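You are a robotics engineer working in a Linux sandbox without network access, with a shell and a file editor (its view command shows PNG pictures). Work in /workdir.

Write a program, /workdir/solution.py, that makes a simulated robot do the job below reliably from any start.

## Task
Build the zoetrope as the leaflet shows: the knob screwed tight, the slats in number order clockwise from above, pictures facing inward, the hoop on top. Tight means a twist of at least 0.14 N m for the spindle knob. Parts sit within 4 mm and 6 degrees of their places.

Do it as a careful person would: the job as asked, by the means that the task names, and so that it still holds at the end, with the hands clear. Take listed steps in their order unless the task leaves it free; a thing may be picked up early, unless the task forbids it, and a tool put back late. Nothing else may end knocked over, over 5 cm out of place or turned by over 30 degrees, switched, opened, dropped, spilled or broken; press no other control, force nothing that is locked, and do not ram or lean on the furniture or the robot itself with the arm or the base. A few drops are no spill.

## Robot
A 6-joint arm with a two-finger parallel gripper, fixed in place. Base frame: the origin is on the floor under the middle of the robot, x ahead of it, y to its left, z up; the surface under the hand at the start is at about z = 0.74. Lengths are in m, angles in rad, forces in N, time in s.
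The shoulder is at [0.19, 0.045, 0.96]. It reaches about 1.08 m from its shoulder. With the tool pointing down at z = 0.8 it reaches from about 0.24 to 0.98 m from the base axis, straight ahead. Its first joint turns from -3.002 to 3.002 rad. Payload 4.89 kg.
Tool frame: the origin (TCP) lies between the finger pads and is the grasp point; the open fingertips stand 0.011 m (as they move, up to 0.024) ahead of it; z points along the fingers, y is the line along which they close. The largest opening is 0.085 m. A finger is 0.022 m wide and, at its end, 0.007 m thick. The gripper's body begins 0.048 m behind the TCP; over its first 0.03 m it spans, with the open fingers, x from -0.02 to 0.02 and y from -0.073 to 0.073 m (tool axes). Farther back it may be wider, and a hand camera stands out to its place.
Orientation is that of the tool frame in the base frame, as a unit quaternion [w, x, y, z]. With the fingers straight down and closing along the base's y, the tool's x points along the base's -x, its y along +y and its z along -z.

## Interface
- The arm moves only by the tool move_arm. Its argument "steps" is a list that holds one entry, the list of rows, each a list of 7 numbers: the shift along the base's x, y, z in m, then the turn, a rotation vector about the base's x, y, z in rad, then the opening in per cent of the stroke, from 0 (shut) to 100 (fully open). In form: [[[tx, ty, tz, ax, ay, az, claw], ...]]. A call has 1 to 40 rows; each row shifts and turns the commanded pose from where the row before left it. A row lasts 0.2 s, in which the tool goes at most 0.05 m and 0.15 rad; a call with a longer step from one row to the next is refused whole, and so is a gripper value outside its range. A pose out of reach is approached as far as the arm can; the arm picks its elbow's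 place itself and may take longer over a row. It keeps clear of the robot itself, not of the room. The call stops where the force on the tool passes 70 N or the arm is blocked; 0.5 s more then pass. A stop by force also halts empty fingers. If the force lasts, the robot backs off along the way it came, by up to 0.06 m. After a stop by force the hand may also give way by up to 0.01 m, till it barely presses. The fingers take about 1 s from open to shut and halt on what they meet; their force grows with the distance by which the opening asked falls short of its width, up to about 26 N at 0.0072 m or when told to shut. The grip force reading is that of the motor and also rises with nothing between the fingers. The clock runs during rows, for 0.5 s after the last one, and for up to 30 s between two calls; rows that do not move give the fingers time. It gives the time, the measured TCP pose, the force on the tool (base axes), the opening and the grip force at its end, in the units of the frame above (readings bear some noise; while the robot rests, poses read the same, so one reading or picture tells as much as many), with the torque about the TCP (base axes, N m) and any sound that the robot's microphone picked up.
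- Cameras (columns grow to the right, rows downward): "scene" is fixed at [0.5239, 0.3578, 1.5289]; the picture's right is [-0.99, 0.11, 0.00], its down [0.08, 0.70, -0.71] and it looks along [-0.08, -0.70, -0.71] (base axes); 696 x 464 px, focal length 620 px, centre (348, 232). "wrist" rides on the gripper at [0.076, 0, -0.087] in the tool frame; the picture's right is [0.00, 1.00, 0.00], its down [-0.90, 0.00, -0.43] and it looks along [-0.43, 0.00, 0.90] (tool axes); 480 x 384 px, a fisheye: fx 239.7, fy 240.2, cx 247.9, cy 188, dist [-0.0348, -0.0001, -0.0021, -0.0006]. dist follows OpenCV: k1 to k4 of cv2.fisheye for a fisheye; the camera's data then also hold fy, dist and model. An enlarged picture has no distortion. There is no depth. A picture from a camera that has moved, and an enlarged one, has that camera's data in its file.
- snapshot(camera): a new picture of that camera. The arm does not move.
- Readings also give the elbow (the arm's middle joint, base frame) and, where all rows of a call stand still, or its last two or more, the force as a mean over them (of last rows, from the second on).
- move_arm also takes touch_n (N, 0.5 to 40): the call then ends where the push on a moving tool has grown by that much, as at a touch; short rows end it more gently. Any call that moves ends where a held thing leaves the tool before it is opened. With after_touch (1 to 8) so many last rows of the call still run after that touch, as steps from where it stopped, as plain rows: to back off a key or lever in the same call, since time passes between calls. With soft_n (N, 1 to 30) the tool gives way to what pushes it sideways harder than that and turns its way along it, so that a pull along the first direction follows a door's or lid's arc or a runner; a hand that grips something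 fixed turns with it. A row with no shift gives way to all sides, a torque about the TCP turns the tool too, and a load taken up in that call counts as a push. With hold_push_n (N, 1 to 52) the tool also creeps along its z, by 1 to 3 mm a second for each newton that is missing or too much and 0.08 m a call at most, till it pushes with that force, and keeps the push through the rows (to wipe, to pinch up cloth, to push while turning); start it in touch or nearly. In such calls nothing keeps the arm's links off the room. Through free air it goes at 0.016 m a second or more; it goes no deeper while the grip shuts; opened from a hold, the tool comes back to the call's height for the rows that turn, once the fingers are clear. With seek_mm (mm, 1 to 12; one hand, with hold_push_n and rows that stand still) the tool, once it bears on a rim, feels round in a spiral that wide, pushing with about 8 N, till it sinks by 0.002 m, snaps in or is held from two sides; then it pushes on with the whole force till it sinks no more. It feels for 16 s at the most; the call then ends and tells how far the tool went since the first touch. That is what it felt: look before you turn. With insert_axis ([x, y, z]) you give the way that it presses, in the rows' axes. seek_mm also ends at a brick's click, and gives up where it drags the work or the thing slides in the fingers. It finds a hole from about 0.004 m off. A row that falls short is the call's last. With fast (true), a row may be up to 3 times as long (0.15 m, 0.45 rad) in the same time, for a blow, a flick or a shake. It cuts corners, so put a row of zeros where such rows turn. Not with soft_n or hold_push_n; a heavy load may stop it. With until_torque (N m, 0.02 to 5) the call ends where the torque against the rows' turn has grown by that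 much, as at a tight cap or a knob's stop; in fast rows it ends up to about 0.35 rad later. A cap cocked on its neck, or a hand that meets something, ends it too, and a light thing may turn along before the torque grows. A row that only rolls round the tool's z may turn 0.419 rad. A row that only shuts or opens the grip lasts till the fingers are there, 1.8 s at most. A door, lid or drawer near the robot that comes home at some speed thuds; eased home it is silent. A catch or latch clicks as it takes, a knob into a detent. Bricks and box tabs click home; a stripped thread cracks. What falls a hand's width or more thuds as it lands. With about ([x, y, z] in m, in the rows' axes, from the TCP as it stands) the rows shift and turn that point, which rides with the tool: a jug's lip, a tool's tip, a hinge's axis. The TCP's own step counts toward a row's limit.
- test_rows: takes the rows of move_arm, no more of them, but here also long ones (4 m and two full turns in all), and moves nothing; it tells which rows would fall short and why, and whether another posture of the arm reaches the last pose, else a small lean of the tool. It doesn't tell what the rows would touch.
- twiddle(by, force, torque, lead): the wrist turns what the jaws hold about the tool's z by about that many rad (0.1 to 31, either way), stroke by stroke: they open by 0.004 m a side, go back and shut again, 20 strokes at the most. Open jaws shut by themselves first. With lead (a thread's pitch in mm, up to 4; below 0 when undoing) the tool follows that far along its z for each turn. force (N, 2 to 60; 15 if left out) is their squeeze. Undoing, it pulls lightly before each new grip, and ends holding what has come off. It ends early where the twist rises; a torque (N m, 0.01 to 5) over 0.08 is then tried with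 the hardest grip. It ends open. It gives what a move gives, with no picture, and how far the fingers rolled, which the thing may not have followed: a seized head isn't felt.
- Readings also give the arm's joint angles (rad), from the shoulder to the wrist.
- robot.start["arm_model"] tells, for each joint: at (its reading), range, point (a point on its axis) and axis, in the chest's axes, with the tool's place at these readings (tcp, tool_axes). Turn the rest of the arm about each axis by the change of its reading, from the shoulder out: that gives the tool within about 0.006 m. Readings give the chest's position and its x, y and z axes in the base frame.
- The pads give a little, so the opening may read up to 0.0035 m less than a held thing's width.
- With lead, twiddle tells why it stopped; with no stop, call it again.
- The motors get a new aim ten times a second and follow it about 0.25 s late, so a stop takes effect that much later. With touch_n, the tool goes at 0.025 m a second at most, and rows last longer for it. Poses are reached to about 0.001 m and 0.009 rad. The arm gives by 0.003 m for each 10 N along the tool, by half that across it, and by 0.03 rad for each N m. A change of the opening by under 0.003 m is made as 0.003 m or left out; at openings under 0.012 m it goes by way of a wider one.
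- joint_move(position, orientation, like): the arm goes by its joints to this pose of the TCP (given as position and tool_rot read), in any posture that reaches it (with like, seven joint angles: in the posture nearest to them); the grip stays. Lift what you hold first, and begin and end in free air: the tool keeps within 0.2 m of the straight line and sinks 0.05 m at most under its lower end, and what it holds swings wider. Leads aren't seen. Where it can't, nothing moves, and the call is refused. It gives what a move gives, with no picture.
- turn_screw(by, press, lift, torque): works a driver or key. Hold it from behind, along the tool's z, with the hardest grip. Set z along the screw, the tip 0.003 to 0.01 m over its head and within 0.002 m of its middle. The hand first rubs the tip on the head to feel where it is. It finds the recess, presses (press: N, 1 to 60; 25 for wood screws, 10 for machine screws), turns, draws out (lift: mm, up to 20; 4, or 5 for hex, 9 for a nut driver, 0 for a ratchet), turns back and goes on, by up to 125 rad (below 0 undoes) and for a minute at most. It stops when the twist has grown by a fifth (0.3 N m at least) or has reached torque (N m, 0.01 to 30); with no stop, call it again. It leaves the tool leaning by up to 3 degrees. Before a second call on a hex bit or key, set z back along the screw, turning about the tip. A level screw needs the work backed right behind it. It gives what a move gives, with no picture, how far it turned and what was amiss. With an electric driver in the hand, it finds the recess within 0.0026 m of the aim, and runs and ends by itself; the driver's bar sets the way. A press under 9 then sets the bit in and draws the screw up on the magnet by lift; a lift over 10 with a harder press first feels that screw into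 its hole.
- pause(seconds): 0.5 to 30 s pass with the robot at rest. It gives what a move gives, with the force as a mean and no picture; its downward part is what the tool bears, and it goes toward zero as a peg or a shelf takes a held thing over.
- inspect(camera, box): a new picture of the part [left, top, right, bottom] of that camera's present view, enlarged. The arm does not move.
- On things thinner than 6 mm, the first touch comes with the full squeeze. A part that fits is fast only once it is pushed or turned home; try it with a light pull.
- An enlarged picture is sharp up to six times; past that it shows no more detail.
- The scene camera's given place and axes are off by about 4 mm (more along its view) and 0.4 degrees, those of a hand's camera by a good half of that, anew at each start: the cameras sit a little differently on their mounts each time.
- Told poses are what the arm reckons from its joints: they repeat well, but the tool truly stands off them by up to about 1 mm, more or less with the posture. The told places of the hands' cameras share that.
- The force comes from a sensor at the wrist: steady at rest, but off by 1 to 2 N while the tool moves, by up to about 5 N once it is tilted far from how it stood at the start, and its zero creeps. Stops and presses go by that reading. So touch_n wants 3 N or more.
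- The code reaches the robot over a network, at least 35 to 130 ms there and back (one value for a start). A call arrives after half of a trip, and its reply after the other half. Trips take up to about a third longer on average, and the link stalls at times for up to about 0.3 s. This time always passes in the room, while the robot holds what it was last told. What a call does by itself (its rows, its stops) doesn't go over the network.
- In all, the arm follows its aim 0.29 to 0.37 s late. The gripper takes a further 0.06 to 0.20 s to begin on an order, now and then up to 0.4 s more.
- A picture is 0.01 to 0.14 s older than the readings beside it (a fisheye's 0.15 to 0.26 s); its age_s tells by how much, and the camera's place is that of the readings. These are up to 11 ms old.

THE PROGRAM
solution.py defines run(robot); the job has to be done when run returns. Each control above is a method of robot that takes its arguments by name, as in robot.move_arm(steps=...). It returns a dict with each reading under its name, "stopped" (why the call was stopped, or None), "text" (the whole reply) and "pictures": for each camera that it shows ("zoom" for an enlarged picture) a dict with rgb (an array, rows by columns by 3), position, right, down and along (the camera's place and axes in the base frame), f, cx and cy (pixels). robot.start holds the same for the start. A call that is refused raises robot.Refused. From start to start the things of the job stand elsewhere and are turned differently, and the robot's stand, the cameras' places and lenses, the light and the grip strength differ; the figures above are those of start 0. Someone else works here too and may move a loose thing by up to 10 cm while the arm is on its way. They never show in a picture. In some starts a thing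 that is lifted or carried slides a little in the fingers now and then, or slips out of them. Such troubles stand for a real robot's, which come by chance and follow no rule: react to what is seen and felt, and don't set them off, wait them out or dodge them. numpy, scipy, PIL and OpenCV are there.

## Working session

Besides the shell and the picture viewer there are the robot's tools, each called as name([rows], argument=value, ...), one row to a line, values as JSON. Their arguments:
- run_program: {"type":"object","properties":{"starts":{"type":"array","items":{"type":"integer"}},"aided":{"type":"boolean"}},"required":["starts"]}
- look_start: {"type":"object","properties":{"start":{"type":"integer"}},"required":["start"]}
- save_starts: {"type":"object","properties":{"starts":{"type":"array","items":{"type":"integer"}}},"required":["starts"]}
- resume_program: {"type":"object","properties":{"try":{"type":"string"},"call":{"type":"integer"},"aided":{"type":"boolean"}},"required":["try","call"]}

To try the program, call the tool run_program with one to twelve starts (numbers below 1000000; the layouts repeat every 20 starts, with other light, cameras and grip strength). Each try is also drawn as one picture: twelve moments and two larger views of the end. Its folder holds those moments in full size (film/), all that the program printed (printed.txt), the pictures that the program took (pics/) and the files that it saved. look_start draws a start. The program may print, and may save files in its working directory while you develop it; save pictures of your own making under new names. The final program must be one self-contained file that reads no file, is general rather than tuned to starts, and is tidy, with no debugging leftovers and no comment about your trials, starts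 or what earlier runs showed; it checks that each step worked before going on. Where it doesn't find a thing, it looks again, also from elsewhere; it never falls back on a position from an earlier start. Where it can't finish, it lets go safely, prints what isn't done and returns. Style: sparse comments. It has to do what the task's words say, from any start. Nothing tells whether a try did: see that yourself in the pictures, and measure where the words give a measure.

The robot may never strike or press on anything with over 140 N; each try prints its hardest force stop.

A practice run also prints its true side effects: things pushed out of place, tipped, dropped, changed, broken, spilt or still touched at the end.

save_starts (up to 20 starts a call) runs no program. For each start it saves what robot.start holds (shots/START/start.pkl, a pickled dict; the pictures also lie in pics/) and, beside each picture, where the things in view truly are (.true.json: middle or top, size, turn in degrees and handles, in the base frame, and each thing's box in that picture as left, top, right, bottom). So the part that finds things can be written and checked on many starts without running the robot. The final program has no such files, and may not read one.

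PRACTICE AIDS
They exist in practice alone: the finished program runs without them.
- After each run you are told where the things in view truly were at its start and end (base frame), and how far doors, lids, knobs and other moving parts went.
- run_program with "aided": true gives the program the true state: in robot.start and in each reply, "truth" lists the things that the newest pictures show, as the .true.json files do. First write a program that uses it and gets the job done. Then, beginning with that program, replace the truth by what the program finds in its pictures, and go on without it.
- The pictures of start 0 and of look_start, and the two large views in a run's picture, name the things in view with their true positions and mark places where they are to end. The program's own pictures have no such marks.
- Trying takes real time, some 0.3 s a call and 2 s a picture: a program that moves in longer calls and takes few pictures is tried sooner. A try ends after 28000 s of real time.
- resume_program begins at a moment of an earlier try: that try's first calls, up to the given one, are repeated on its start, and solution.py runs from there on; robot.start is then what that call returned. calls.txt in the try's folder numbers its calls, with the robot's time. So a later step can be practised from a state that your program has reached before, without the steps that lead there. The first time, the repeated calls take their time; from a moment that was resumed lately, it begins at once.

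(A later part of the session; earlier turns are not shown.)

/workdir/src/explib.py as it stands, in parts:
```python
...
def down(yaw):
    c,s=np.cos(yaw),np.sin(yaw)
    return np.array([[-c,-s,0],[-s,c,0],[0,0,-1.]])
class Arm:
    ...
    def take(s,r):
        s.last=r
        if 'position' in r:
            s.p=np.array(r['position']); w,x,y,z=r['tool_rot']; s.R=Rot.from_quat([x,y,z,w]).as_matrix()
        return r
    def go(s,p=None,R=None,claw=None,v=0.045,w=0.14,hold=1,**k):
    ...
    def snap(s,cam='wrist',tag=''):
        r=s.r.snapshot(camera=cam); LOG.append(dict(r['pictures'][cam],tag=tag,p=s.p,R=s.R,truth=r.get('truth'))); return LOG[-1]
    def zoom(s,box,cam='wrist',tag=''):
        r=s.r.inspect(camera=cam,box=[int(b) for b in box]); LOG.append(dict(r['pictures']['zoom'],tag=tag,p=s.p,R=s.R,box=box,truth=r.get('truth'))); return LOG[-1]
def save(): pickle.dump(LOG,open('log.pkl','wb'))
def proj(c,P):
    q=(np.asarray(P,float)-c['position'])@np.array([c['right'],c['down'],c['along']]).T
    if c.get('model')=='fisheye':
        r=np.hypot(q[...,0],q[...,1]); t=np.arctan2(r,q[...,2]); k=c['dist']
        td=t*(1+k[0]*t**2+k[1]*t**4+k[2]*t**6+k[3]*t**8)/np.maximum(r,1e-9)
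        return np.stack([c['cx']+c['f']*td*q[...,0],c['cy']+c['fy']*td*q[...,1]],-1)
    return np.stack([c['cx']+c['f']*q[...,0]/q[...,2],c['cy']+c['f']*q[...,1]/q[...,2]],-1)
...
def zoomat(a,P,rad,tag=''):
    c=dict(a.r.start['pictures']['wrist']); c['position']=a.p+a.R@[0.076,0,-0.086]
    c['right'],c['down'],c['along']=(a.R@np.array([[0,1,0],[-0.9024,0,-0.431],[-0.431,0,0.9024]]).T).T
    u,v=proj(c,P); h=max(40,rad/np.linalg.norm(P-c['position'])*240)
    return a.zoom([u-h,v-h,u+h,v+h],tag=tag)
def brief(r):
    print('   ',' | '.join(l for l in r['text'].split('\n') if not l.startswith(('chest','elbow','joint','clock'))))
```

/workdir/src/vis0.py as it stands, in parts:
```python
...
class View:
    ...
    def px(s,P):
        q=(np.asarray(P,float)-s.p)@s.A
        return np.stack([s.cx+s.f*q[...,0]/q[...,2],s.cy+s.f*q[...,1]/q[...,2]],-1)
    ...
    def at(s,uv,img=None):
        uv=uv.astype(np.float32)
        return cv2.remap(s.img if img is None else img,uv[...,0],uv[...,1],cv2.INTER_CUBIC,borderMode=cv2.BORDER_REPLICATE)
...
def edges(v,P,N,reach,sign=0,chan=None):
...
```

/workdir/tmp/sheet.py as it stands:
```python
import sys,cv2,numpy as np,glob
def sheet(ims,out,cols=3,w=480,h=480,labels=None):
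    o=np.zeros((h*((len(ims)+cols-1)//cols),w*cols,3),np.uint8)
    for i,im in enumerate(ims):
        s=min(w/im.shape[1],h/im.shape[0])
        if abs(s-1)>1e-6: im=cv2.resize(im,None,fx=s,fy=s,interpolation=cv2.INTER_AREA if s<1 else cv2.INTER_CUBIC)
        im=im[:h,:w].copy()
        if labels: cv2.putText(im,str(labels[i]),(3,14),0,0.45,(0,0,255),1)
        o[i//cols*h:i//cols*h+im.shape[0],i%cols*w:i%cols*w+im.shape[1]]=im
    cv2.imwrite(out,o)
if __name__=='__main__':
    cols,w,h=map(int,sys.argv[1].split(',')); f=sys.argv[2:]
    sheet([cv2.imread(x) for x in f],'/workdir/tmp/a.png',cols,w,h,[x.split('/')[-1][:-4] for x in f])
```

```bash
cd /workdir; grep -v '^go' runs/007_start8/printed.txt | cut -c1-260 | sed 's/; the commanded.*//' | head -52; python3 tmp/sheet.py 4,360,360 $(ls runs/007_start8/pics/*zoom.png | head -8)
```

```text
step [0, 0, 0] [0.3507, -0.3498, 0.9001] [-0.001, 0.434, 0.901, 0.0] [-1.176, 0.063, 0.0, 2.173, 2.234, 1.571, -0.278]
step [0.0002, 0, 0] [0.3507, -0.3498, 0.9001] [-0.001, 0.434, 0.901, 0.0] [-1.176, 0.063, 0.0, 2.173, 2.234, 1.571, -0.278]
step [0.0002, 0, 0] [0.3507, -0.3498, 0.9001] [-0.001, 0.434, 0.901, 0.0] [-1.176, 0.063, 0.0, 2.173, 2.234, 1.571, -0.278]
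step [0.0002, 0, 0] [0.3507, -0.3498, 0.9001] [-0.001, 0.434, 0.901, 0.0] [-1.176, 0.063, 0.0, 2.173, 2.234, 1.571, -0.278]
step [0.0002, 0, 0] [0.3518, -0.3498, 0.9003] [-0.001, 0.434, 0.901, 0.0] [-1.175, 0.065, 0.0, 2.171, 2.234, 1.571, -0.276]
step [0.0002, 0, 0] [0.3518, -0.3498, 0.9003] [-0.001, 0.434, 0.901, 0.0] [-1.175, 0.065, 0.0, 2.171, 2.234, 1.571, -0.276]
step [0.0002, 0, 0] [0.3518, -0.3498, 0.9003] [-0.001, 0.434, 0.901, 0.0] [-1.175, 0.065, 0.0, 2.171, 2.234, 1.571, -0.276]
step [-0.0002, 0, 0] [0.3518, -0.3498, 0.9003] [-0.001, 0.434, 0.901, 0.0] [-1.175, 0.065, 0.0, 2.171, 2.234, 1.571, -0.276]
step [-0.0002, 0, 0] [0.3518, -0.3498, 0.9003] [-0.001, 0.434, 0.901, 0.0] [-1.175, 0.065, 0.0, 2.171, 2.234, 1.571, -0.276]
step [-0.0002, 0, 0] [0.3518, -0.3498, 0.9003] [-0.001, 0.434, 0.901, 0.0] [-1.175, 0.065, 0.0, 2.171, 2.234, 1.571, -0.276]
step [-0.0002, 0, 0] [0.3518, -0.3498, 0.9003] [-0.001, 0.434, 0.901, 0.0] [-1.175, 0.065, 0.0, 2.171, 2.234, 1.571, -0.276]
step [-0.0002, 0, 0] [0.3506, -0.3497, 0.9002] [-0.001, 0.434, 0.901, 0.0] [-1.176, 0.063, 0.0, 2.173, 2.234, 1.571, -0.278]
step [-0.0002, 0, 0] [0.3506, -0.3496, 0.9002] [-0.001, 0.434, 0.901, 0.0] [-1.176, 0.063, 0.0, 2.173, 2.234, 1.571, -0.278]
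step [-0.0002, 0, 0] [0.3506, -0.3496, 0.9002] [-0.001, 0.434, 0.901, 0.0] [-1.176, 0.063, 0.0, 2.173, 2.234, 1.571, -0.278]
step [-0.0002, 0, 0] [0.3506, -0.3496, 0.9002] [-0.001, 0.434, 0.901, 0.0] [-1.176, 0.063, 0.0, 2.173, 2.234, 1.571, -0.278]
step [0, 0.0005, 0] [0.3506, -0.3496, 0.9002] [-0.001, 0.434, 0.901, 0.0] [-1.176, 0.063, 0.0, 2.173, 2.234, 1.571, -0.278]
step [0, 0.0005, 0] [0.3502, -0.3488, 0.9001] [-0.001, 0.434, 0.901, 0.0] [-1.176, 0.059, 0.0, 2.176, 2.234, 1.571, -0.279]
step [0, 0.0005, 0] [0.3502, -0.3487, 0.9] [-0.001, 0.434, 0.901, 0.0] [-1.176, 0.059, 0.0, 2.176, 2.234, 1.571, -0.279]
step [0, -0.0005, 0] [0.3502, -0.3487, 0.9] [-0.001, 0.434, 0.901, 0.0] [-1.176, 0.059, 0.0, 2.176, 2.234, 1.571, -0.279]
step [0, -0.0005, 0] [0.3498, -0.3499, 0.9001] [-0.001, 0.434, 0.901, 0.0] [-1.178, 0.061, 0.0, 2.175, 2.234, 1.571, -0.279]
step [0, -0.0005, 0] [0.3498, -0.3498, 0.9001] [-0.001, 0.434, 0.901, 0.0] [-1.178, 0.061, 0.0, 2.175, 2.234, 1.571, -0.279]
step [0, -0.0005, 0] [0.3507, -0.3509, 0.9002] [-0.001, 0.434, 0.901, 0.0] [-1.176, 0.065, 0.0, 2.171, 2.234, 1.571, -0.279]
step [0, 0, 0.0005] [0.3507, -0.3509, 0.9001] [-0.001, 0.434, 0.901, 0.0] [-1.176, 0.065, 0.0, 2.171, 2.234, 1.571, -0.279]
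step [0, 0, 0.0005] [0.3507, -0.351, 0.9011] [-0.001, 0.434, 0.901, 0.0] [-1.176, 0.063, 0.0, 2.169, 2.231, 1.571, -0.279]
step [0, 0, 0.0005] [0.3507, -0.351, 0.901] [-0.001, 0.434, 0.901, 0.0] [-1.176, 0.063, 0.0, 2.169, 2.231, 1.571, -0.279]
step [0, 0, -0.0005] [0.3507, -0.351, 0.901] [-0.001, 0.434, 0.901, 0.0] [-1.176, 0.063, 0.0, 2.169, 2.231, 1.571, -0.279]
step [0, 0, -0.0005] [0.3507, -0.3508, 0.9] [-0.001, 0.434, 0.901, 0.0] [-1.176, 0.065, 0.0, 2.171, 2.234, 1.571, -0.279]
step [0, 0, -0.0005] [0.3507, -0.3508, 0.9001] [-0.001, 0.434, 0.901, 0.0] [-1.176, 0.065, 0.0, 2.171, 2.234, 1.571, -0.279]
step [0, 0, -0.0005] [0.3507, -0.3509, 0.8991] [-0.001, 0.434, 0.901, 0.0] [-1.176, 0.066, 0.0, 2.171, 2.236, 1.571, -0.279]
    position: [0.4294, -0.2828, 0.7891] | tool_rot: [0.001, 0.434, 0.901, -0.002] | contact_force: [0.0, 0.0, 0.3] | mean force: [-0.15, 0.01, 0.24] | wrist_torque: [0.01, 0.0, 0.02] | gripper_width: 0.0312 | finger_force: 26.7
    position: [0.3318, -0.4098, 0.8114] | tool_rot: [-0.001, 0.434, 0.901, -0.001] | contact_force: [-0.5, 0.2, 1.2] | wrist_torque: [-0.01, -0.04, -0.01] | gripper_width: 0.0312 | finger_force: 26.3 | stopped in row 6: the force on the tool changed by as much
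col bottom at 0.7714 seat 0.76
    position: [0.3318, -0.4098, 0.8114] | tool_rot: [-0.001, 0.434, 0.901, -0.001] | contact_force: [-0.4, -0.1, 0.2] | mean force: [-0.3, -0.19, 0.15] | wrist_torque: [0.01, -0.04, 0.01] | gripper_width: 0.0424 | finger_force: 0.1
    position: [0.4908, -0.331, 0.773] | tool_rot: [0.0, 0.438, 0.899, 0.004] | contact_force: [-0.5, -0.4, 0.5] | mean force: [-0.31, -0.32, 0.55] | wrist_torque: [0.07, -0.08, 0.01] | gripper_width: 0.024 | finger_force: 27.0
    position: [0.3321, -0.4105, 0.815] | tool_rot: [0.002, 0.434, 0.901, -0.001] | contact_force: [0.0, -1.6, -0.7] | wrist_torque: [0.04, -0.04, 0.03] | gripper_width: 0.024 | finger_force: 26.6 | stopped in row 5: the force on the tool changed by as much as 
collar bottom at 0.7899999999999999 seat 0.79
    position: [0.3323, -0.4104, 0.8158] | tool_rot: [0.002, 0.434, 0.901, -0.001] | contact_force: [0.0, 0.0, 0.4] | mean force: [0.06, -0.14, 0.06] | wrist_torque: [0.01, -0.01, 0.01] | gripper_width: 0.0339 | finger_force: 0.0
    position: [0.6789, -0.2397, 0.7729] | tool_rot: [-0.001, 0.437, 0.9, -0.001] | contact_force: [-0.1, 0.3, 0.6] | mean force: [-0.2, 0.25, 0.66] | wrist_torque: [-0.03, -0.02, 0.0] | gripper_width: 0.0269 | finger_force: 27.4
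    position: [0.3323, -0.4107, 0.8209] | tool_rot: [-0.001, 0.437, 0.9, 0.001] | contact_force: [-0.6, -0.2, -0.1] | wrist_torque: [0.02, -0.09, 0.01] | gripper_width: 0.0269 | finger_force: 27.3
bearing bottom at 0.7958999999999999 seat 0.798
    position: [0.3323, -0.4107, 0.8209] | tool_rot: [-0.001, 0.433, 0.901, 0.0] | contact_force: [-0.8, 0.0, 0.0] | mean force: [-0.68, -0.02, -0.21] | wrist_torque: [-0.01, -0.11, 0.01] | gripper_width: 0.0384 | finger_force: 0.1
    position: [0.5306, -0.1086, 0.7917] | tool_rot: [-0.001, 0.437, 0.9, 0.0] | contact_force: [0.2, -0.6, 0.3] | mean force: [-0.69, -0.38, 0.72] | wrist_torque: [0.06, -0.04, 0.03] | gripper_width: 0.0317 | finger_force: 26.5
    position: [0.3316, -0.4108, 0.8488] | tool_rot: [0.0, 0.433, 0.901, 0.002] | contact_force: [-0.1, -0.2, 0.5] | wrist_torque: [0.04, -0.04, 0.0] | gripper_width: 0.0317 | finger_force: 27.0
drum bottom at 0.8058 seat 0.807
    position: [0.3315, -0.4103, 0.848] | tool_rot: [0.0, 0.433, 0.901, 0.002] | contact_force: [0.0, 0.2, -0.1] | mean force: [-0.06, 0.03, 0.09] | wrist_torque: [-0.03, 0.02, 0.03] | gripper_width: 0.0424 | finger_force: 0.0
    position: [0.6879, -0.1564, 0.773] | tool_rot: [0.0, 0.438, 0.899, -0.001] | contact_force: [-0.7, 0.2, 1.1] | mean force: [-0.58, 0.19, 0.96] | wrist_torque: [-0.03, -0.11, 0.02] | gripper_width: 0.0232 | finger_force: 26.4
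    position: [0.3324, -0.4101, 0.8585] | tool_rot: [-0.001, 0.434, 0.901, -0.001] | contact_force: [-0.4, -0.3, 0.3] | wrist_torque: [0.04, -0.05, 0.02] | gripper_width: 0.0232 | finger_force: 27.0
collar bottom at 0.8335 seat 0.836
    position: [0.3324, -0.4101, 0.8585] | tool_rot: [-0.001, 0.437, 0.899, -0.001] | contact_force: [-0.2, -0.4, 0.8] | mean force: [-0.23, -0.27, 0.63] | wrist_torque: [0.07, -0.02, 0.03] | gripper_width: 0.0344 | finger_force: 0.0
    position: [0.7005, -0.3125, 0.7712] | tool_rot: [-0.002, 0.434, 0.901, 0.001] | contact_force: [-0.2, -0.3, -0.4] | mean force: [-0.3, -0.12, -0.09] | wrist_torque: [0.06, -0.04, 0.01] | gripper_width: 0.0275 | finger_force: 26.7
    position: [0.3319, -0.4099, 0.8815] | tool_rot: [-0.002, 0.434, 0.901, -0.001] | contact_force: [-0.1, 0.1, 0.5] | wrist_torque: [-0.04, 0.01, 0.0] | gripper_width: 0.0275 | finger_force: 26.8 | stopped in row 19: the force on the tool changed by as much a
knob bottom 0.8504999999999999
```

View /workdir/tmp/a.png

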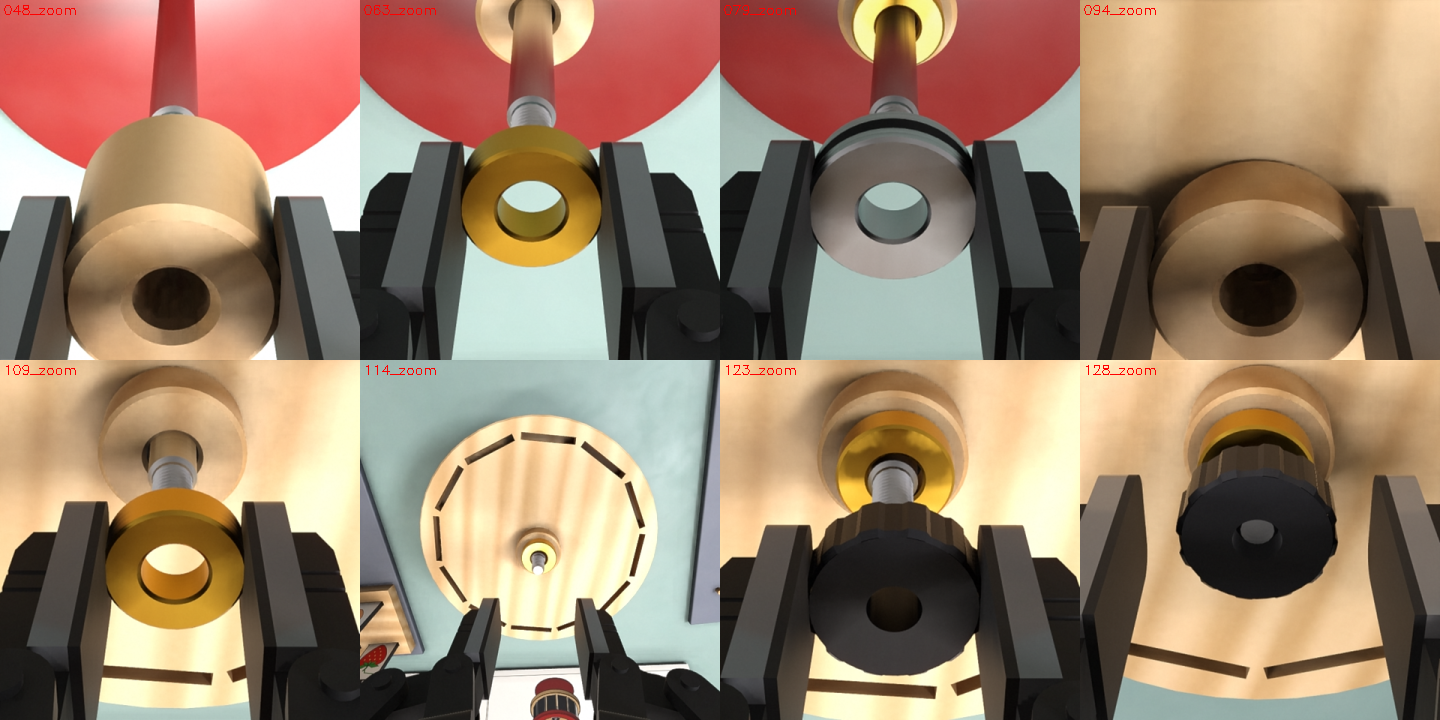

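```bash
cd /workdir
cat > src/e5.py <<'E'
FIX=np.array([1.66e-3,9e-5,-7.6e-4,3.15e-3,-1.7e-3,-6.7e-4])
def slots(c,yaw,r=0.074,l=0.0346,w=0.0043):
    P=[];N=[]
    for k in range(12):
        a=yaw+k*np.pi/6; e=np.array([np.cos(a),np.sin(a),0]); t=np.array([-e[1],e[0],0])
        for s in (-1,1):
            for u in np.linspace(-.013,.013,7): P.append(c+e*(r+s*w/2)+t*u); N.append(s*e)
            for u in (-.0008,.0008): P.append(c+e*(r+u)+t*s*l/2); N.append(s*t)
    return np.array(P),np.array(N)
def fitdrum(c,x):
    v=View(c,FIX); x=np.array(x)
    ys=np.radians(np.arange(-15,15,.5))+x[3]
    def sc(y):
        P,N=slots(x[:3],y); return np.mean(v.at(v.px(P+N*.001)[None])-v.at(v.px(P-N*.001)[None]))
    x[3]=max(ys,key=sc)
    for reach in (6,4,2,2):
        P,N=slots(x[:3],x[3]); q,n,m=edges(v,P,N,reach,1)
        s=least_squares(lambda y:np.sum((v.px(slots(y[:3],y[3])[0])-q)*n,1)*(m>10),x,loss='cauchy',f_scale=0.3,x_scale=1e-3); x=s.x
    print('drum',np.round(x,5)); return x
def run(robot):
    t0=time.time()
    a=Arm(robot); S=np.array([0.332,-0.41,0.8225])
    a.claw=50
    a.go([*a.p[:2],0.93]); 
    ry=np.radians(-137); row=np.array([np.cos(ry),np.sin(ry),0]); nrm=np.array([np.sin(ry),-np.cos(ry),0])
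    P=np.array([0.211,-0.625,0.838])
    a.go(P+nrm*0.03+[0,0,0.06],down(ry+np.pi/2),claw=100); zoomat(a,P-[0,0,0.04],0.06,'face')
    a.go(P+[0,0,0.05],down(ry),claw=25); zoomat(a,P-[0,0,0.02],0.04,'edge')
    a.go(P+[0,0,0.0]); zoomat(a,P-[0,0,0.02],0.04,'edge')
    brief(a.go(claw=0,hold=4)); zoomat(a,P-[0,0,0.035],0.05,'held0')
    off=a.p-[P[0],P[1],0.748]
    a.go(a.p+[0,0,0.02],v=0.01); a.go(a.p+[0,0,0.10])
    print('t',time.time()-t0)
    a.go([*S[:2],0.97])
    x=fitdrum(zoomat(a,S,0.1,'drum'),[*S,np.radians(-57)])
    k=round((ry+np.pi/2-x[3])/(np.pi/6)); ang=x[3]+k*np.pi/6
    e=np.array([np.cos(ang),np.sin(ang),0]); t=np.array([-e[1],e[0],0]); R=down(ang-np.pi/2)
    T=x[:3]+0.074*e+[0,0,off[2]]
    a.go(T+[0,0,0.03],R); zoomat(a,T-[0,0,off[2]-0.02],0.03,'over'); zoomat(a,T-[0,0,off[2]-0.05],0.06,'over'); zoomat(a,S,0.1,'drum')
    c=robot.start['pictures'].get('scene') or a.snap('scene'); u,v=proj(c,T-[0,0,0.04]); a.zoom([u-58,v-39,u+58,v+39],'scene','side')
    print('t',time.time()-t0)
    for dr,dt in ((0,0),(.001,0),(-.001,0),(.002,0),(-.002,0),(0,.001),(0,-.001),(0,.002),(0,0)):
        Q=T+dr*e+dt*t
        a.go(Q+[0,0,0.004],R)
        d=a.p-T
        rows=[[0,0,-0.001,0,0,0,0]]*14
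        r=a.take(robot.move_arm(steps=[rows],touch_n=4)); d2=a.p-T
        print('TRY',dr,dt,'from',np.round([d@e*1e3,d@t*1e3,d[2]*1e3],2),'to',np.round([d2@e*1e3,d2@t*1e3,d2[2]*1e3],2),r['contact_force'],r['wrist_torque'],bool(r['stopped']))
        if (dr,dt)==(0,0): zoomat(a,T-[0,0,off[2]-0.02],0.05,'in')
        a.go([*a.p[:2],T[2]+0.004],v=0.005)
        x2=fitdrum(zoomat(a,S,0.1,'drum'),x) if dt else x
    print('t',time.time()-t0)
    save()
E
cat src/explib.py src/vis0.py src/e5.py > solution.py
```

```text
(no output)
```

resume_program(try="runs/007_start8", call=109, aided=true)

```text
start 8: the program crashed; ended at 346 s after 2 calls; force stops 0; side effects: none; picture: runs/008_start8/film.png
truly, at the start (base frame, m): wooden column middle [0.43, -0.283, 0.763], turned 19.0 degrees; brass collar middle [0.687, -0.156, 0.752], turned -34.0 degrees; ball bearing middle [0.678, -0.239, 0.752], turned 23.0 degrees; drum floor middle [0.53, -0.109, 0.762], turned -57.0 degrees; brass collar middle [0.49, -0.33, 0.752], turned -19.0 degrees; picture slat middle [0.216, -0.696, 0.793], turned -137.0 degrees; picture slat middle [0.211, -0.625, 0.793], turned -137.0 degrees; picture slat middle [0.151, -0.757, 0.793], turned -137.0 degrees; picture slat middle [0.08, -0.748, 0.793], turned -137.0 degrees; picture slat middle [0.146, -0.687, 0.793], turned -137.0 degrees; picture slat middle [0.183, -0.727, 0.793], turned -137.0 degrees; picture slat middle [0.244, -0.594, 0.793], turned -137.0 degrees; picture slat middle [0.249, -0.665, 0.793], turned -137.0 degrees; picture slat middle [0.113, -0.717, 0.793], turned -137.0 degrees; picture slat middle [0.118, -0.788, 0.793], turned -137.0 degrees; picture slat middle [0.178, -0.656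, 0.793], turned -137.0 degrees
truly, at the end (base frame, m): brass collar middle [0.332, -0.41, 0.838], turned -35.0 degrees; drum floor middle [0.332, -0.41, 0.819], turned -57.0 degrees; picture slat middle [0.216, -0.696, 0.793], turned -137.0 degrees; picture slat middle [0.211, -0.625, 0.793], turned -137.0 degrees; picture slat middle [0.151, -0.757, 0.793], turned -137.0 degrees; picture slat middle [0.08, -0.748, 0.793], turned -137.0 degrees; picture slat middle [0.146, -0.687, 0.793], turned -137.0 degrees; picture slat middle [0.183, -0.727, 0.793], turned -137.0 degrees; picture slat middle [0.244, -0.594, 0.793], turned -137.0 degrees; picture slat middle [0.249, -0.665, 0.793], turned -137.0 degrees; picture slat middle [0.113, -0.717, 0.793], turned -137.0 degrees; picture slat middle [0.118, -0.788, 0.793], turned -137.0 degrees; picture slat middle [0.178, -0.656, 0.793], turned -137.0 degrees; picture slat middle [0.282, -0.634, 0.793], turned -137.0 degrees; top hoop middle [-0.009, -0.606, 0.755], turned -18.0 degrees; spindle knob middle [0.332, -0.41, 0.851], turned -39.0 degrees
go [ 0.3324 -0.4107  0.93  ] -> [ 0.3323 -0.4108  0.9298] rot err [0. 0. 0.] None [-0.1, -0.3, 0.0] 0.0413 343.7 []
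go [ 0.1905 -0.6031  0.898 ] -> [ 0.1902 -0.6024  0.8977] rot err [-0.0018  0.0008 -0.0013] None [0.4, 0.2, 0.1] 0.0848 345.8 []
Traceback (most recent call last):
  File "solution.py", line 110, in run
    a.go(P+nrm*0.03+[0,0,0.06],down(ry+np.pi/2),claw=100); zoomat(a,P-[0,0,0.04],0.06,'face')
                                                           ~~~~~~^^^^^^^^^^^^^^^^^^^^^^^^^^^^
  File "solution.py", line 41, in zoomat
    c=dict(a.r.start['pictures']['wrist']); c['position']=a.p+a.R@[0.076,0,-0.086]
           ~~~~~~~~~~~~~~~~~~~~~^^^^^^^^^
KeyError: 'wrist'
```

```bash
cd /workdir; sed -i "s/c=dict(a.r.start\['pictures'\]\['wrist'\]); /c=dict(f=239.7,fy=240.2,cx=247.9,cy=188.0,model='fisheye',dist=[-0.0348,-0.0001,-0.0021,-0.0006]); /" src/explib.py; cat src/explib.py src/vis0.py src/e5.py > solution.py
```

```text
(no output)
```

resume_program(try="runs/007_start8", call=109, aided=true)

```text
start 8: the program ran to its end; ended at 415 s after 51 calls; force stops 0; side effects: zoe slat is still touched; picture: runs/009_start8/film.png
truly, at the start (base frame, m): wooden column middle [0.43, -0.283, 0.763], turned 19.0 degrees; brass collar middle [0.687, -0.156, 0.752], turned -34.0 degrees; ball bearing middle [0.678, -0.239, 0.752], turned 23.0 degrees; drum floor middle [0.53, -0.109, 0.762], turned -57.0 degrees; brass collar middle [0.49, -0.33, 0.752], turned -19.0 degrees; picture slat middle [0.216, -0.696, 0.793], turned -137.0 degrees; picture slat middle [0.211, -0.625, 0.793], turned -137.0 degrees; picture slat middle [0.151, -0.757, 0.793], turned -137.0 degrees; picture slat middle [0.08, -0.748, 0.793], turned -137.0 degrees; picture slat middle [0.146, -0.687, 0.793], turned -137.0 degrees; picture slat middle [0.183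, -0.727, 0.793], turned -137.0 degrees; picture slat middle [0.244, -0.594, 0.793], turned -137.0 degrees; picture slat middle [0.249, -0.665, 0.793], turned -137.0 degrees; picture slat middle [0.113, -0.717, 0.793], turned -137.0 degrees; picture slat middle [0.118, -0.788, 0.793], turned -137.0 degrees; picture slat middle [0.178, -0.656, 0.793], turned -137.0 degrees
truly, at the end (base frame, m): brass collar middle [0.332, -0.41, 0.838], turned -35.0 degrees; drum floor middle [0.332, -0.41, 0.819], turned -57.0 degrees; picture slat middle [0.216, -0.696, 0.793], turned -137.0 degrees; picture slat middle [0.372, -0.472, 0.872], turned -147.0 degrees; picture slat middle [0.151, -0.758, 0.793], turned -137.0 degrees; picture slat middle [0.08, -0.749, 0.793], turned -137.0 degrees; picture slat middle [0.146, -0.687, 0.793], turned -137.0 degrees; picture slat middle [0.183, -0.727, 0.793], turned -137.0 degrees; picture slat middle [0.244, -0.594, 0.793], turned -137.0 degrees; picture slat middle [0.249, -0.665, 0.793], turned -137.0 degrees; picture slat middle [0.113, -0.718, 0.793], turned -137.0 degrees; picture slat middle [0.118, -0.789, 0.793], turned -137.0 degrees; picture slat middle [0.179, -0.656, 0.793], turned -137.0 degrees; picture slat middle [0.282, -0.634, 0.793], turned -137.0 degrees; top hoop middle [-0.009, -0.606, 0.755], turned -19.0 degrees; spindle knob middle [0.332, -0.41, 0.851], turned -39.0 degrees
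004 374.1 []
TRY -0.001 0 from [-1.19 -0.08  4.68] to [-1.21 -0.31 -4.72] [-0.3, -0.3, 1.3] [0.03, -0.05, 0.01] True
go [ 0.3716 -0.4712  0.9165] -> [ 0.3717 -0.4713  0.9165] rot err [0. 0. 0.] None [-0.3, -0.4, -0.2] 0.004 378.5 []
go [ 0.3736 -0.4737  0.9165] -> [ 0.3734 -0.4733  0.9163] rot err [ 0.0017 -0.0058 -0.0053] None [-0.3, -0.4, 0.0] 0.004 379.7 []
TRY 0.002 0 from [1.53 0.06 3.78] to [ 2.25 -0.29 -5.02] [0.3, -0.6, 1.2] [0.08, 0.02, 0.01] True
go [ 0.3735 -0.4741  0.9165] -> [ 0.3734 -0.4736  0.9166] rot err [ 0.0006 -0.0019 -0.    ] None [-0.1, -0.5, -0.2] 0.004 384.1 []
go [ 0.3714 -0.4704  0.9165] -> [ 0.3718 -0.4702  0.9163] rot err [0.0027 0.005  0.003 ] None [-0.1, -0.5, 0.2] 0.004 385.3 []
TRY -0.002 0 from [-1.94  0.41  3.78] to [-1.75  0.52 -4.92] [0.0, -0.9, 1.1] [0.11, -0.03, 0.0] True
go [ 0.372  -0.4703  0.9165] -> [ 0.372  -0.4704  0.9166] rot err [-0.0014 -0.0025 -0.    ] None [-0.4, -0.2, 0.1] 0.004 389.7 []
go [ 0.3734 -0.4715  0.9165] -> [ 0.3727 -0.4715  0.9165] rot err [0.0013 0.0025 0.003 ] None [-0.7, -0.2, 0.4] 0.004 390.9 []
TRY 0 0.001 from [-0.36  0.45  3.98] to [-0.39  0.59 -9.92] [-0.6, 0.2, 0.2] [-0.01, -0.06, 0.01] False
go [ 0.3728 -0.4714  0.9165] -> [ 0.373  -0.4717  0.9161] rot err [-0.0065 -0.0061 -0.    ] None [-0.2, 0.0, -0.4] 0.004 395.9 []
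drum [ 0.332   -0.40963  0.82228 -0.99544]
go [ 0.3717 -0.4726  0.9165] -> [ 0.3719 -0.4724  0.9162] rot err [ 0.0027  0.005  -0.0053] None [0.0, -0.1, 0.0] 0.004 397.3 []
TRY 0 -0.001 from [-0.04 -0.71  3.68] to [-0.46 -0.44 -9.62] [-0.4, 0.1, 0.0] [0.01, -0.04, 0.0] False
go [ 0.3719 -0.4719  0.9165] -> [ 0.372  -0.472   0.9161] rot err [0. 0. 0.] None [-0.2, 0.0, -0.9] 0.004 402.4 []
drum [ 0.33184 -0.40975  0.82238 -1.00269]
go [ 0.3742 -0.471   0.9165] -> [ 0.3741 -0.4713  0.9159] rot err [ 0.0036 -0.0052  0.003 ] None [-0.4, -0.1, -0.1] 0.004 403.8 []
TRY 0 0.002 from [0.23 1.74 3.38] to [  0.48   1.57 -10.32] [-0.4, 0.0, 0.5] [0.04, -0.04, 0.0] False
go [ 0.3741 -0.4716  0.9165] -> [ 0.3741 -0.4714  0.917 ] rot err [0. 0. 0.] None [-0.8, 0.3, 0.0] 0.004 408.9 []
drum [ 0.33196 -0.40993  0.82228 -0.99191]
go [ 0.3725 -0.4721  0.9165] -> [ 0.3723 -0.4723  0.9161] rot err [-0.0055  0.0046  0.003 ] None [-0.7, -0.1, 0.0] 0.004 410.2 []
TRY 0 0 from [ 0.09 -0.32  3.58] to [  0.48  -0.09 -10.02] [0.0, -0.1, 0.4] [0.04, 0.01, 0.0] False
go [ 0.3727 -0.4725  0.9165] -> [ 0.3721 -0.4725  0.9165] rot err [0. 0. 0.] None [-0.1, 0.0, -0.1] 0.004 415.4 []
t 223.3377537727356
```

```bash
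cd /workdir; d=$(ls -d runs/* | tail -1); grep -v '^go' $d/printed.txt | cut -c1-250; python3 tmp/sheet.py 3,480,480 $(ls $d/pics/*zoom.png | sed -n '1,4p;6,10p')
```

```text
    position: [0.2109, -0.6246, 0.8378] | tool_rot: [-0.003, 0.93, 0.368, 0.0] | contact_force: [-1.4, 0.8, 0.6] | mean force: [-1.0, 0.47, 0.6] | wrist_torque: [0.14, 0.02, 0.02] | gripper_width: 0.004 | finger_force: 23.3
t 33.73633861541748
drum [ 0.33216 -0.41003  0.82272 -0.99393]
t 50.84746861457825
TRY 0 0 from [-0.27 -0.32  4.38] to [ 0.09 -0.32 -9.72] [-0.3, -0.2, 0.4] [0.02, -0.05, 0.0] False
TRY 0.001 0 from [1.02 0.39 4.08] to [ 0.97  0.3  -9.42] [-0.3, -0.2, 0.0] [0.05, -0.02, 0.01] False
TRY -0.001 0 from [-1.19 -0.08  4.68] to [-1.21 -0.31 -4.72] [-0.3, -0.3, 1.3] [0.03, -0.05, 0.01] True
TRY 0.002 0 from [1.53 0.06 3.78] to [ 2.25 -0.29 -5.02] [0.3, -0.6, 1.2] [0.08, 0.02, 0.01] True
TRY -0.002 0 from [-1.94  0.41  3.78] to [-1.75  0.52 -4.92] [0.0, -0.9, 1.1] [0.11, -0.03, 0.0] True
TRY 0 0.001 from [-0.36  0.45  3.98] to [-0.39  0.59 -9.92] [-0.6, 0.2, 0.2] [-0.01, -0.06, 0.01] False
drum [ 0.332   -0.40963  0.82228 -0.99544]
TRY 0 -0.001 from [-0.04 -0.71  3.68] to [-0.46 -0.44 -9.62] [-0.4, 0.1, 0.0] [0.01, -0.04, 0.0] False
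drum [ 0.33184 -0.40975  0.82238 -1.00269]
TRY 0 0.002 from [0.23 1.74 3.38] to [  0.48   1.57 -10.32] [-0.4, 0.0, 0.5] [0.04, -0.04, 0.0] False
drum [ 0.33196 -0.40993  0.82228 -0.99191]
TRY 0 0 from [ 0.09 -0.32  3.58] to [  0.48  -0.09 -10.02] [0.0, -0.1, 0.4] [0.04, 0.01, 0.0] False
t 223.3377537727356
```

View /workdir/tmp/a.png

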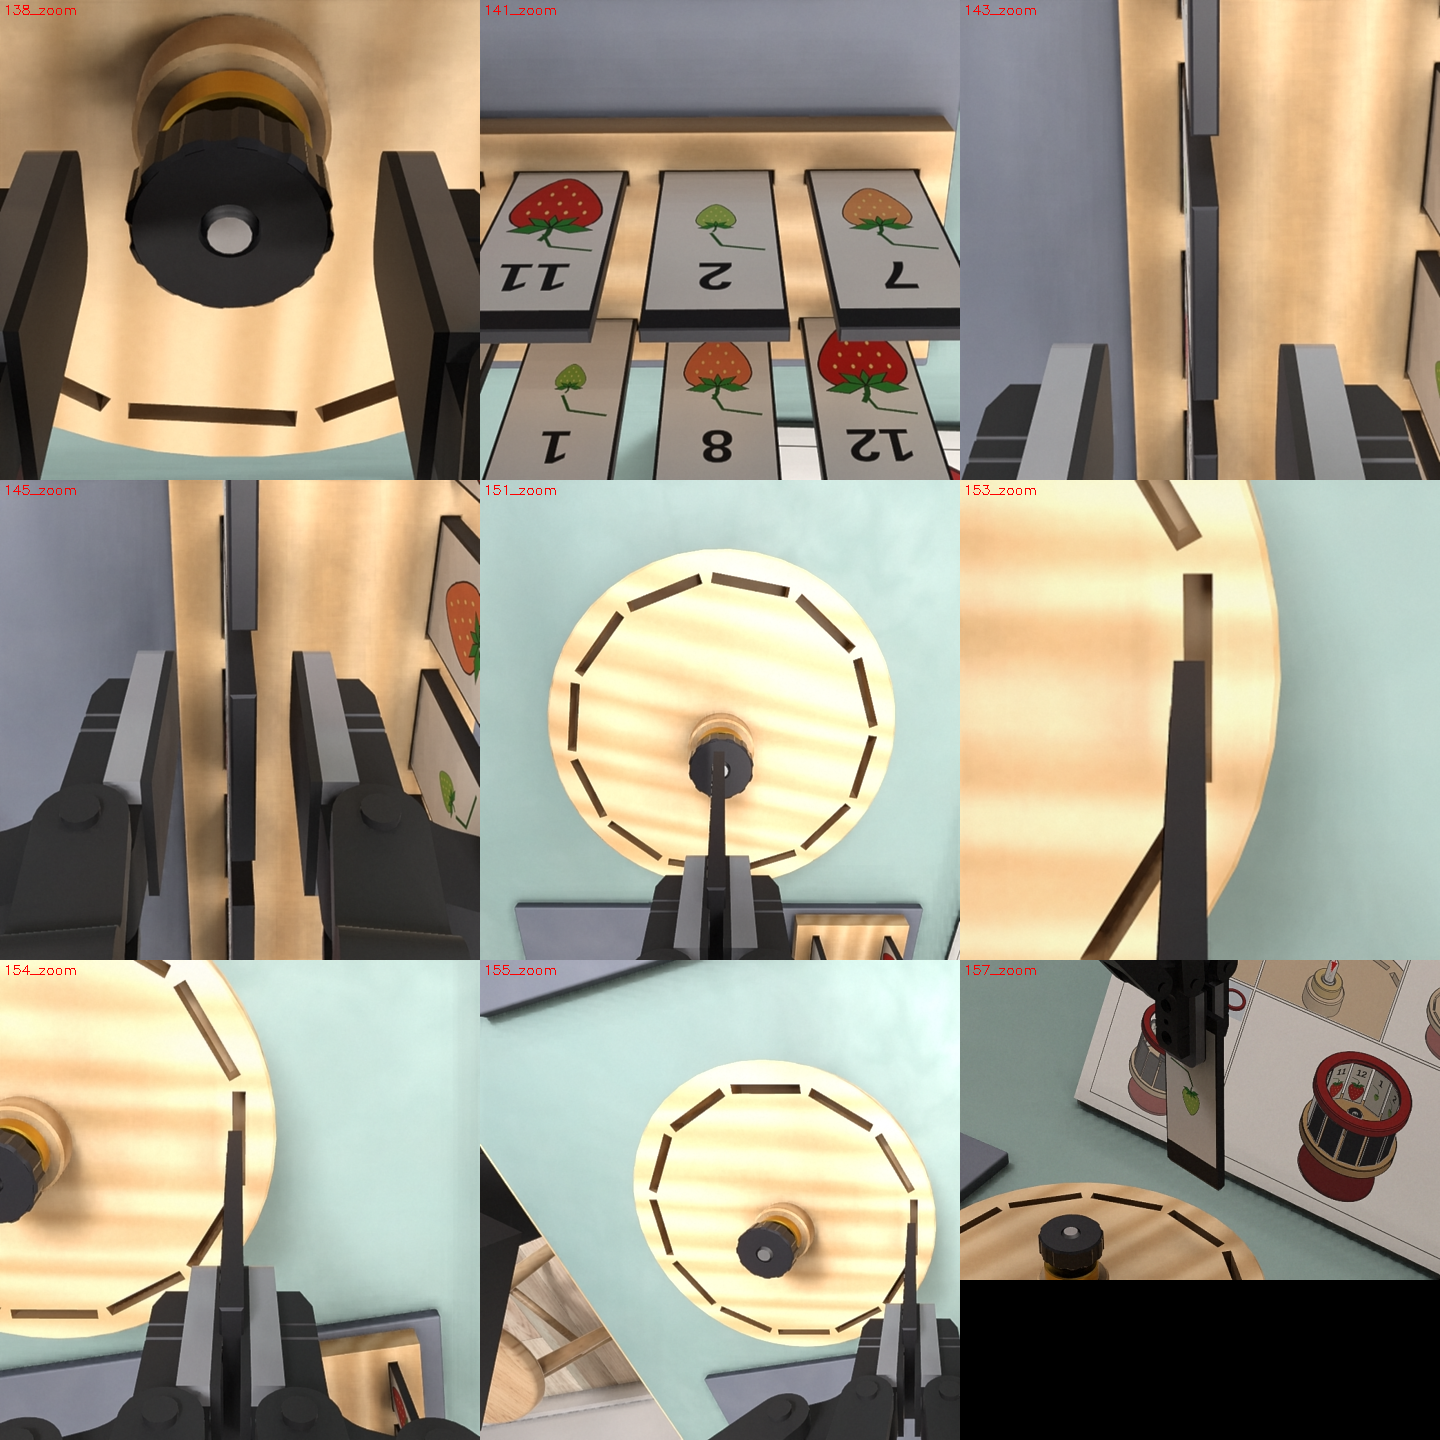

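```bash
cd /workdir
cat > tmp/big.py <<'E'
import sys,json; sys.path.insert(0,'/workdir/src')
from vis0 import *
from sheet import sheet
def topmap(v,x0,x1,y0,y1,z,res):
    X,Y=np.meshgrid(np.arange(x0,x1,res),np.arange(y0,y1,res)); P=np.stack([X,Y,np.full_like(X,z)],-1)
    uv=v.px(P); ok=((P-v.p)@v.A[:,2]>0.05)&(uv[...,0]>0)&(uv[...,1]>0)&(uv[...,0]<v.rgb.shape[1]-1)&(uv[...,1]<v.rgb.shape[0]-1)
    return v.at(uv),ok,P
def rim(F,ok,r,d,lim,n=24):
    S=np.zeros_like(F); h,w=F.shape
    def sh(A,dx,dy): return cv2.warpAffine(A,np.float32([[1,0,-dx],[0,1,-dy]]),(w,h))
    okf=ok.astype(np.float32)
    for a in np.arange(n)*2*np.pi/n:
        c,s=np.cos(a),np.sin(a)
        S+=np.clip((sh(F,(r-d)*c,(r-d)*s)-sh(F,(r+d)*c,(r+d)*s))/lim,-1,1)*sh(okf,(r+d)*c,(r+d)*s)*sh(okf,(r-d)*c,(r-d)*s)
    return S/n
out={}
for s in range(20):
    d=pickle.load(open(f'shots/{s}/start.pkl','rb')); v=View(d['pictures']['scene']); res=0.003
    T,ok,P=topmap(v,-0.4,1.1,-1.1,0.7,0.757,res); sm=T.sum(-1)+30
    red=(T[...,0]-T[...,1])/sm-np.maximum(T[...,1]-T[...,2],0)/sm; wood=np.minimum((T[...,0]-T[...,2])/sm,2*(T[...,1]-T[...,2])/sm)
    def best(S):
        S=cv2.GaussianBlur(S,(0,0),1.5); i=np.unravel_index(S.argmax(),S.shape); p=P[i]; m=S[i]; S[np.linalg.norm(P-p,axis=-1)<0.1]=0; return p[:2],m,S.max()
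    b=best(rim(red,ok,0.07/res,0.009/res,0.12)); h=best((rim(red,ok,0.086/res,0.010/res,0.12)-rim(red,ok,0.063/res,0.010/res,0.12))/2); w=best(rim(wood,ok,0.087/res,0.009/res,0.08))
    th=json.load(open(f'shots/{s}/pics/000_scene.true.json'))['things']+json.load(open(f'shots/{s}/pics/000_wrist.true.json'))['things']
    D=np.array([t['centre'][:2] for t in th if t['name']=='drum floor'][0])
    sl=np.unique([t['centre'][:2] for t in th if 'slat' in t['name']],axis=0); ry=np.radians([t['yaw'] for t in th if 'slat' in t['name']][0])
    u=-np.array([np.cos(ry),np.sin(ry)]); n=np.array([u[1],-u[0]]); loc=lambda p:np.round([(p-b[0])@u,(p-b[0])@n],2)
    f=lambda r:f'{np.round(r[0],3)} {r[1]:.2f}/{r[2]:.2f}'
    print(s,'B',f(b),'H',f(h),'D',f(w),'err',round(np.linalg.norm(w[0]-D),3),'| drum',loc(D),'hoop',loc(h[0]),'rack',loc(sl.mean(0)),'hoop az',round(np.degrees(np.arctan2(h[0][1],h[0][0]))), 'far slat',round(np.linalg.norm(sl,axis=1).max(),2))
    out[s]=dict(B=b[0],H=h[0],D=D,rack=sl.mean(0),ry=ry,small=[loc(np.array(t['centre'][:2])) for t in th if t['name'] in('wooden column','brass collar','ball bearing')])
A=np.concatenate([o['small'] for o in out.values()]); print(A.min(0),A.max(0))
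pickle.dump(out,open('tmp/big.pkl','wb'))
E
python3 tmp/big.py
```

```text
0 B [ 0.407 -0.401] 0.97/0.35 H [ 0.11  -0.572] 0.90/0.27 D [ 0.551 -0.176] 0.90/0.55 err 0.004 | drum [ 0.27 -0.03] hoop [-0.32 -0.13] rack [-0.33  0.05] hoop az -79 far slat 0.82
1 B [ 0.398 -0.41 ] 0.97/0.39 H [ 0.122 -0.557] 0.93/0.21 D [ 0.614 -0.113] 0.73/0.53 err 0.004 | drum [ 0.35 -0.1 ] hoop [-0.31 -0.06] rack [-0.3   0.12] hoop az -78 far slat 0.8
2 B [ 0.365 -0.434] 0.52/0.30 H [ 0.014 -0.578] 0.96/0.21 D [ 0.503 -0.203] 0.92/0.45 err 0.012 | drum [ 0.26 -0.06] hoop [-0.35 -0.13] rack [-0.32  0.1 ] hoop az -89 far slat 0.83
3 B [ 0.368 -0.512] 0.98/0.34 H [ 0.029 -0.698] 0.95/0.20 D [ 0.521 -0.269] 0.85/0.45 err 0.013 | drum [ 0.27 -0.06] hoop [-0.37 -0.11] rack [-0.31  0.08] hoop az -88 far slat 0.9
4 B [ 0.335 -0.53 ] 0.97/0.26 H [ 0.089 -0.632] 0.97/0.24 D [ 0.503 -0.296] 0.97/0.82 err 0.01 | drum [ 0.28 -0.04] hoop [-0.25 -0.1 ] rack [-0.33  0.09] hoop az -82 far slat 0.93
5 B [ 0.251 -0.485] 0.97/0.34 H [-0.085 -0.707] 0.96/0.19 D [ 0.428 -0.305] 0.89/0.56 err 0.006 | drum [0.26 0.03] hoop [-0.38 -0.13] rack [-0.31  0.05] hoop az -97 far slat 0.86
6 B [ 0.401 -0.395] 0.98/0.30 H [ 0.134 -0.509] 0.95/0.18 D [ 0.548 -0.167] 0.95/0.65 err 0.006 | drum [ 0.26 -0.06] hoop [-0.27 -0.1 ] rack [-0.33  0.11] hoop az -75 far slat 0.82
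7 B [ 0.344 -0.458] 0.98/0.36 H [ 0.056 -0.56 ] 0.91/0.20 D [ 0.518 -0.191] 0.88/0.41 err 0.004 | drum [ 0.31 -0.08] hoop [-0.28 -0.12] rack [-0.33  0.11] hoop az -84 far slat 0.86
8 B [ 0.311 -0.404] 0.96/0.35 H [-0.013 -0.602] 0.96/0.21 D [ 0.512 -0.107] 0.84/0.54 err 0.018 | drum [ 0.36 -0.07] hoop [-0.37 -0.08] rack [-0.3   0.12] hoop az -91 far slat 0.8
9 B [ 0.278 -0.458] 0.99/0.32 H [-0.073 -0.62 ] 0.90/0.23 D [ 0.446 -0.23 ] 0.85/0.40 err 0.012 | drum [ 0.27 -0.03] hoop [-0.36 -0.15] rack [-0.36  0.07] hoop az -97 far slat 0.86
10 B [ 0.374 -0.506] 0.98/0.30 H [ 0.116 -0.593] 0.97/0.19 D [ 0.515 -0.281] 0.96/0.51 err 0.003 | drum [ 0.26 -0.06] hoop [-0.24 -0.13] rack [-0.33  0.09] hoop az -79 far slat 0.91
11 B [ 0.671 -0.161] 0.97/0.37 H [ 0.536 -0.407] 0.96/0.20 D [0.674 0.088] 0.70/0.45 err 0.003 | drum [ 0.25 -0.  ] hoop [-0.25 -0.13] rack [-0.29  0.09] hoop az -37 far slat 0.97
12 B [ 0.323 -0.548] 0.97/0.32 H [ 0.02 -0.74] 0.94/0.26 D [ 0.458 -0.332] 0.63/0.53 err 0.004 | drum [ 0.25 -0.04] hoop [-0.35 -0.1 ] rack [-0.32  0.09] hoop az -88 far slat 0.95
13 B [ 0.404 -0.401] 0.98/0.36 H [ 0.101 -0.59 ] 0.84/0.25 D [ 0.56  -0.209] 0.81/0.54 err 0.008 | drum [ 0.25 -0.03] hoop [-0.35 -0.09] rack [-0.32  0.09] hoop az -80 far slat 0.81
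14 B [ 0.311 -0.413] 0.98/0.36 H [-0.013 -0.617] 0.92/0.31 D [ 0.449 -0.194] 0.85/0.55 err 0.017 | drum [ 0.24 -0.02] hoop [-0.36 -0.13] rack [-0.37  0.05] hoop az -91 far slat 0.84
15 B [ 0.257 -0.488] 0.97/0.34 H [-0.058 -0.671] 0.95/0.20 D [ 0.404 -0.266] 0.83/0.54 err 0.004 | drum [ 0.27 -0.03] hoop [-0.34 -0.12] rack [-0.32  0.06] hoop az -95 far slat 0.87
16 B [ 0.308 -0.428] 0.98/0.35 H [-0.019 -0.557] 0.90/0.24 D [ 0.494 -0.2  ] 0.92/0.47 err 0.003 | drum [ 0.29 -0.01] hoop [-0.31 -0.16] rack [-0.33  0.06] hoop az -92 far slat 0.82
17 B [ 0.305 -0.434] 0.98/0.37 H [ 0.032 -0.503] 0.91/0.29 D [ 0.437 -0.233] 0.88/0.50 err 0.003 | drum [ 0.23 -0.07] hoop [-0.25 -0.12] rack [-0.33  0.11] hoop az -86 far slat 0.82
18 B [ 0.374 -0.437] 0.99/0.31 H [ 0.125 -0.527] 0.92/0.24 D [ 0.569 -0.182] 0.91/0.47 err 0.003 | drum [ 0.32 -0.05] hoop [-0.24 -0.11] rack [-0.32  0.08] hoop az -77 far slat 0.83
19 B [ 0.404 -0.395] 0.98/0.28 H [ 0.089 -0.515] 0.95/0.20 D [ 0.578 -0.131] 0.88/0.39 err 0.006 | drum [ 0.31 -0.05] hoop [-0.31 -0.14] rack [-0.32  0.09] hoop az -80 far slat 0.8
[-0.13 -0.18] [0.5  0.28]
```

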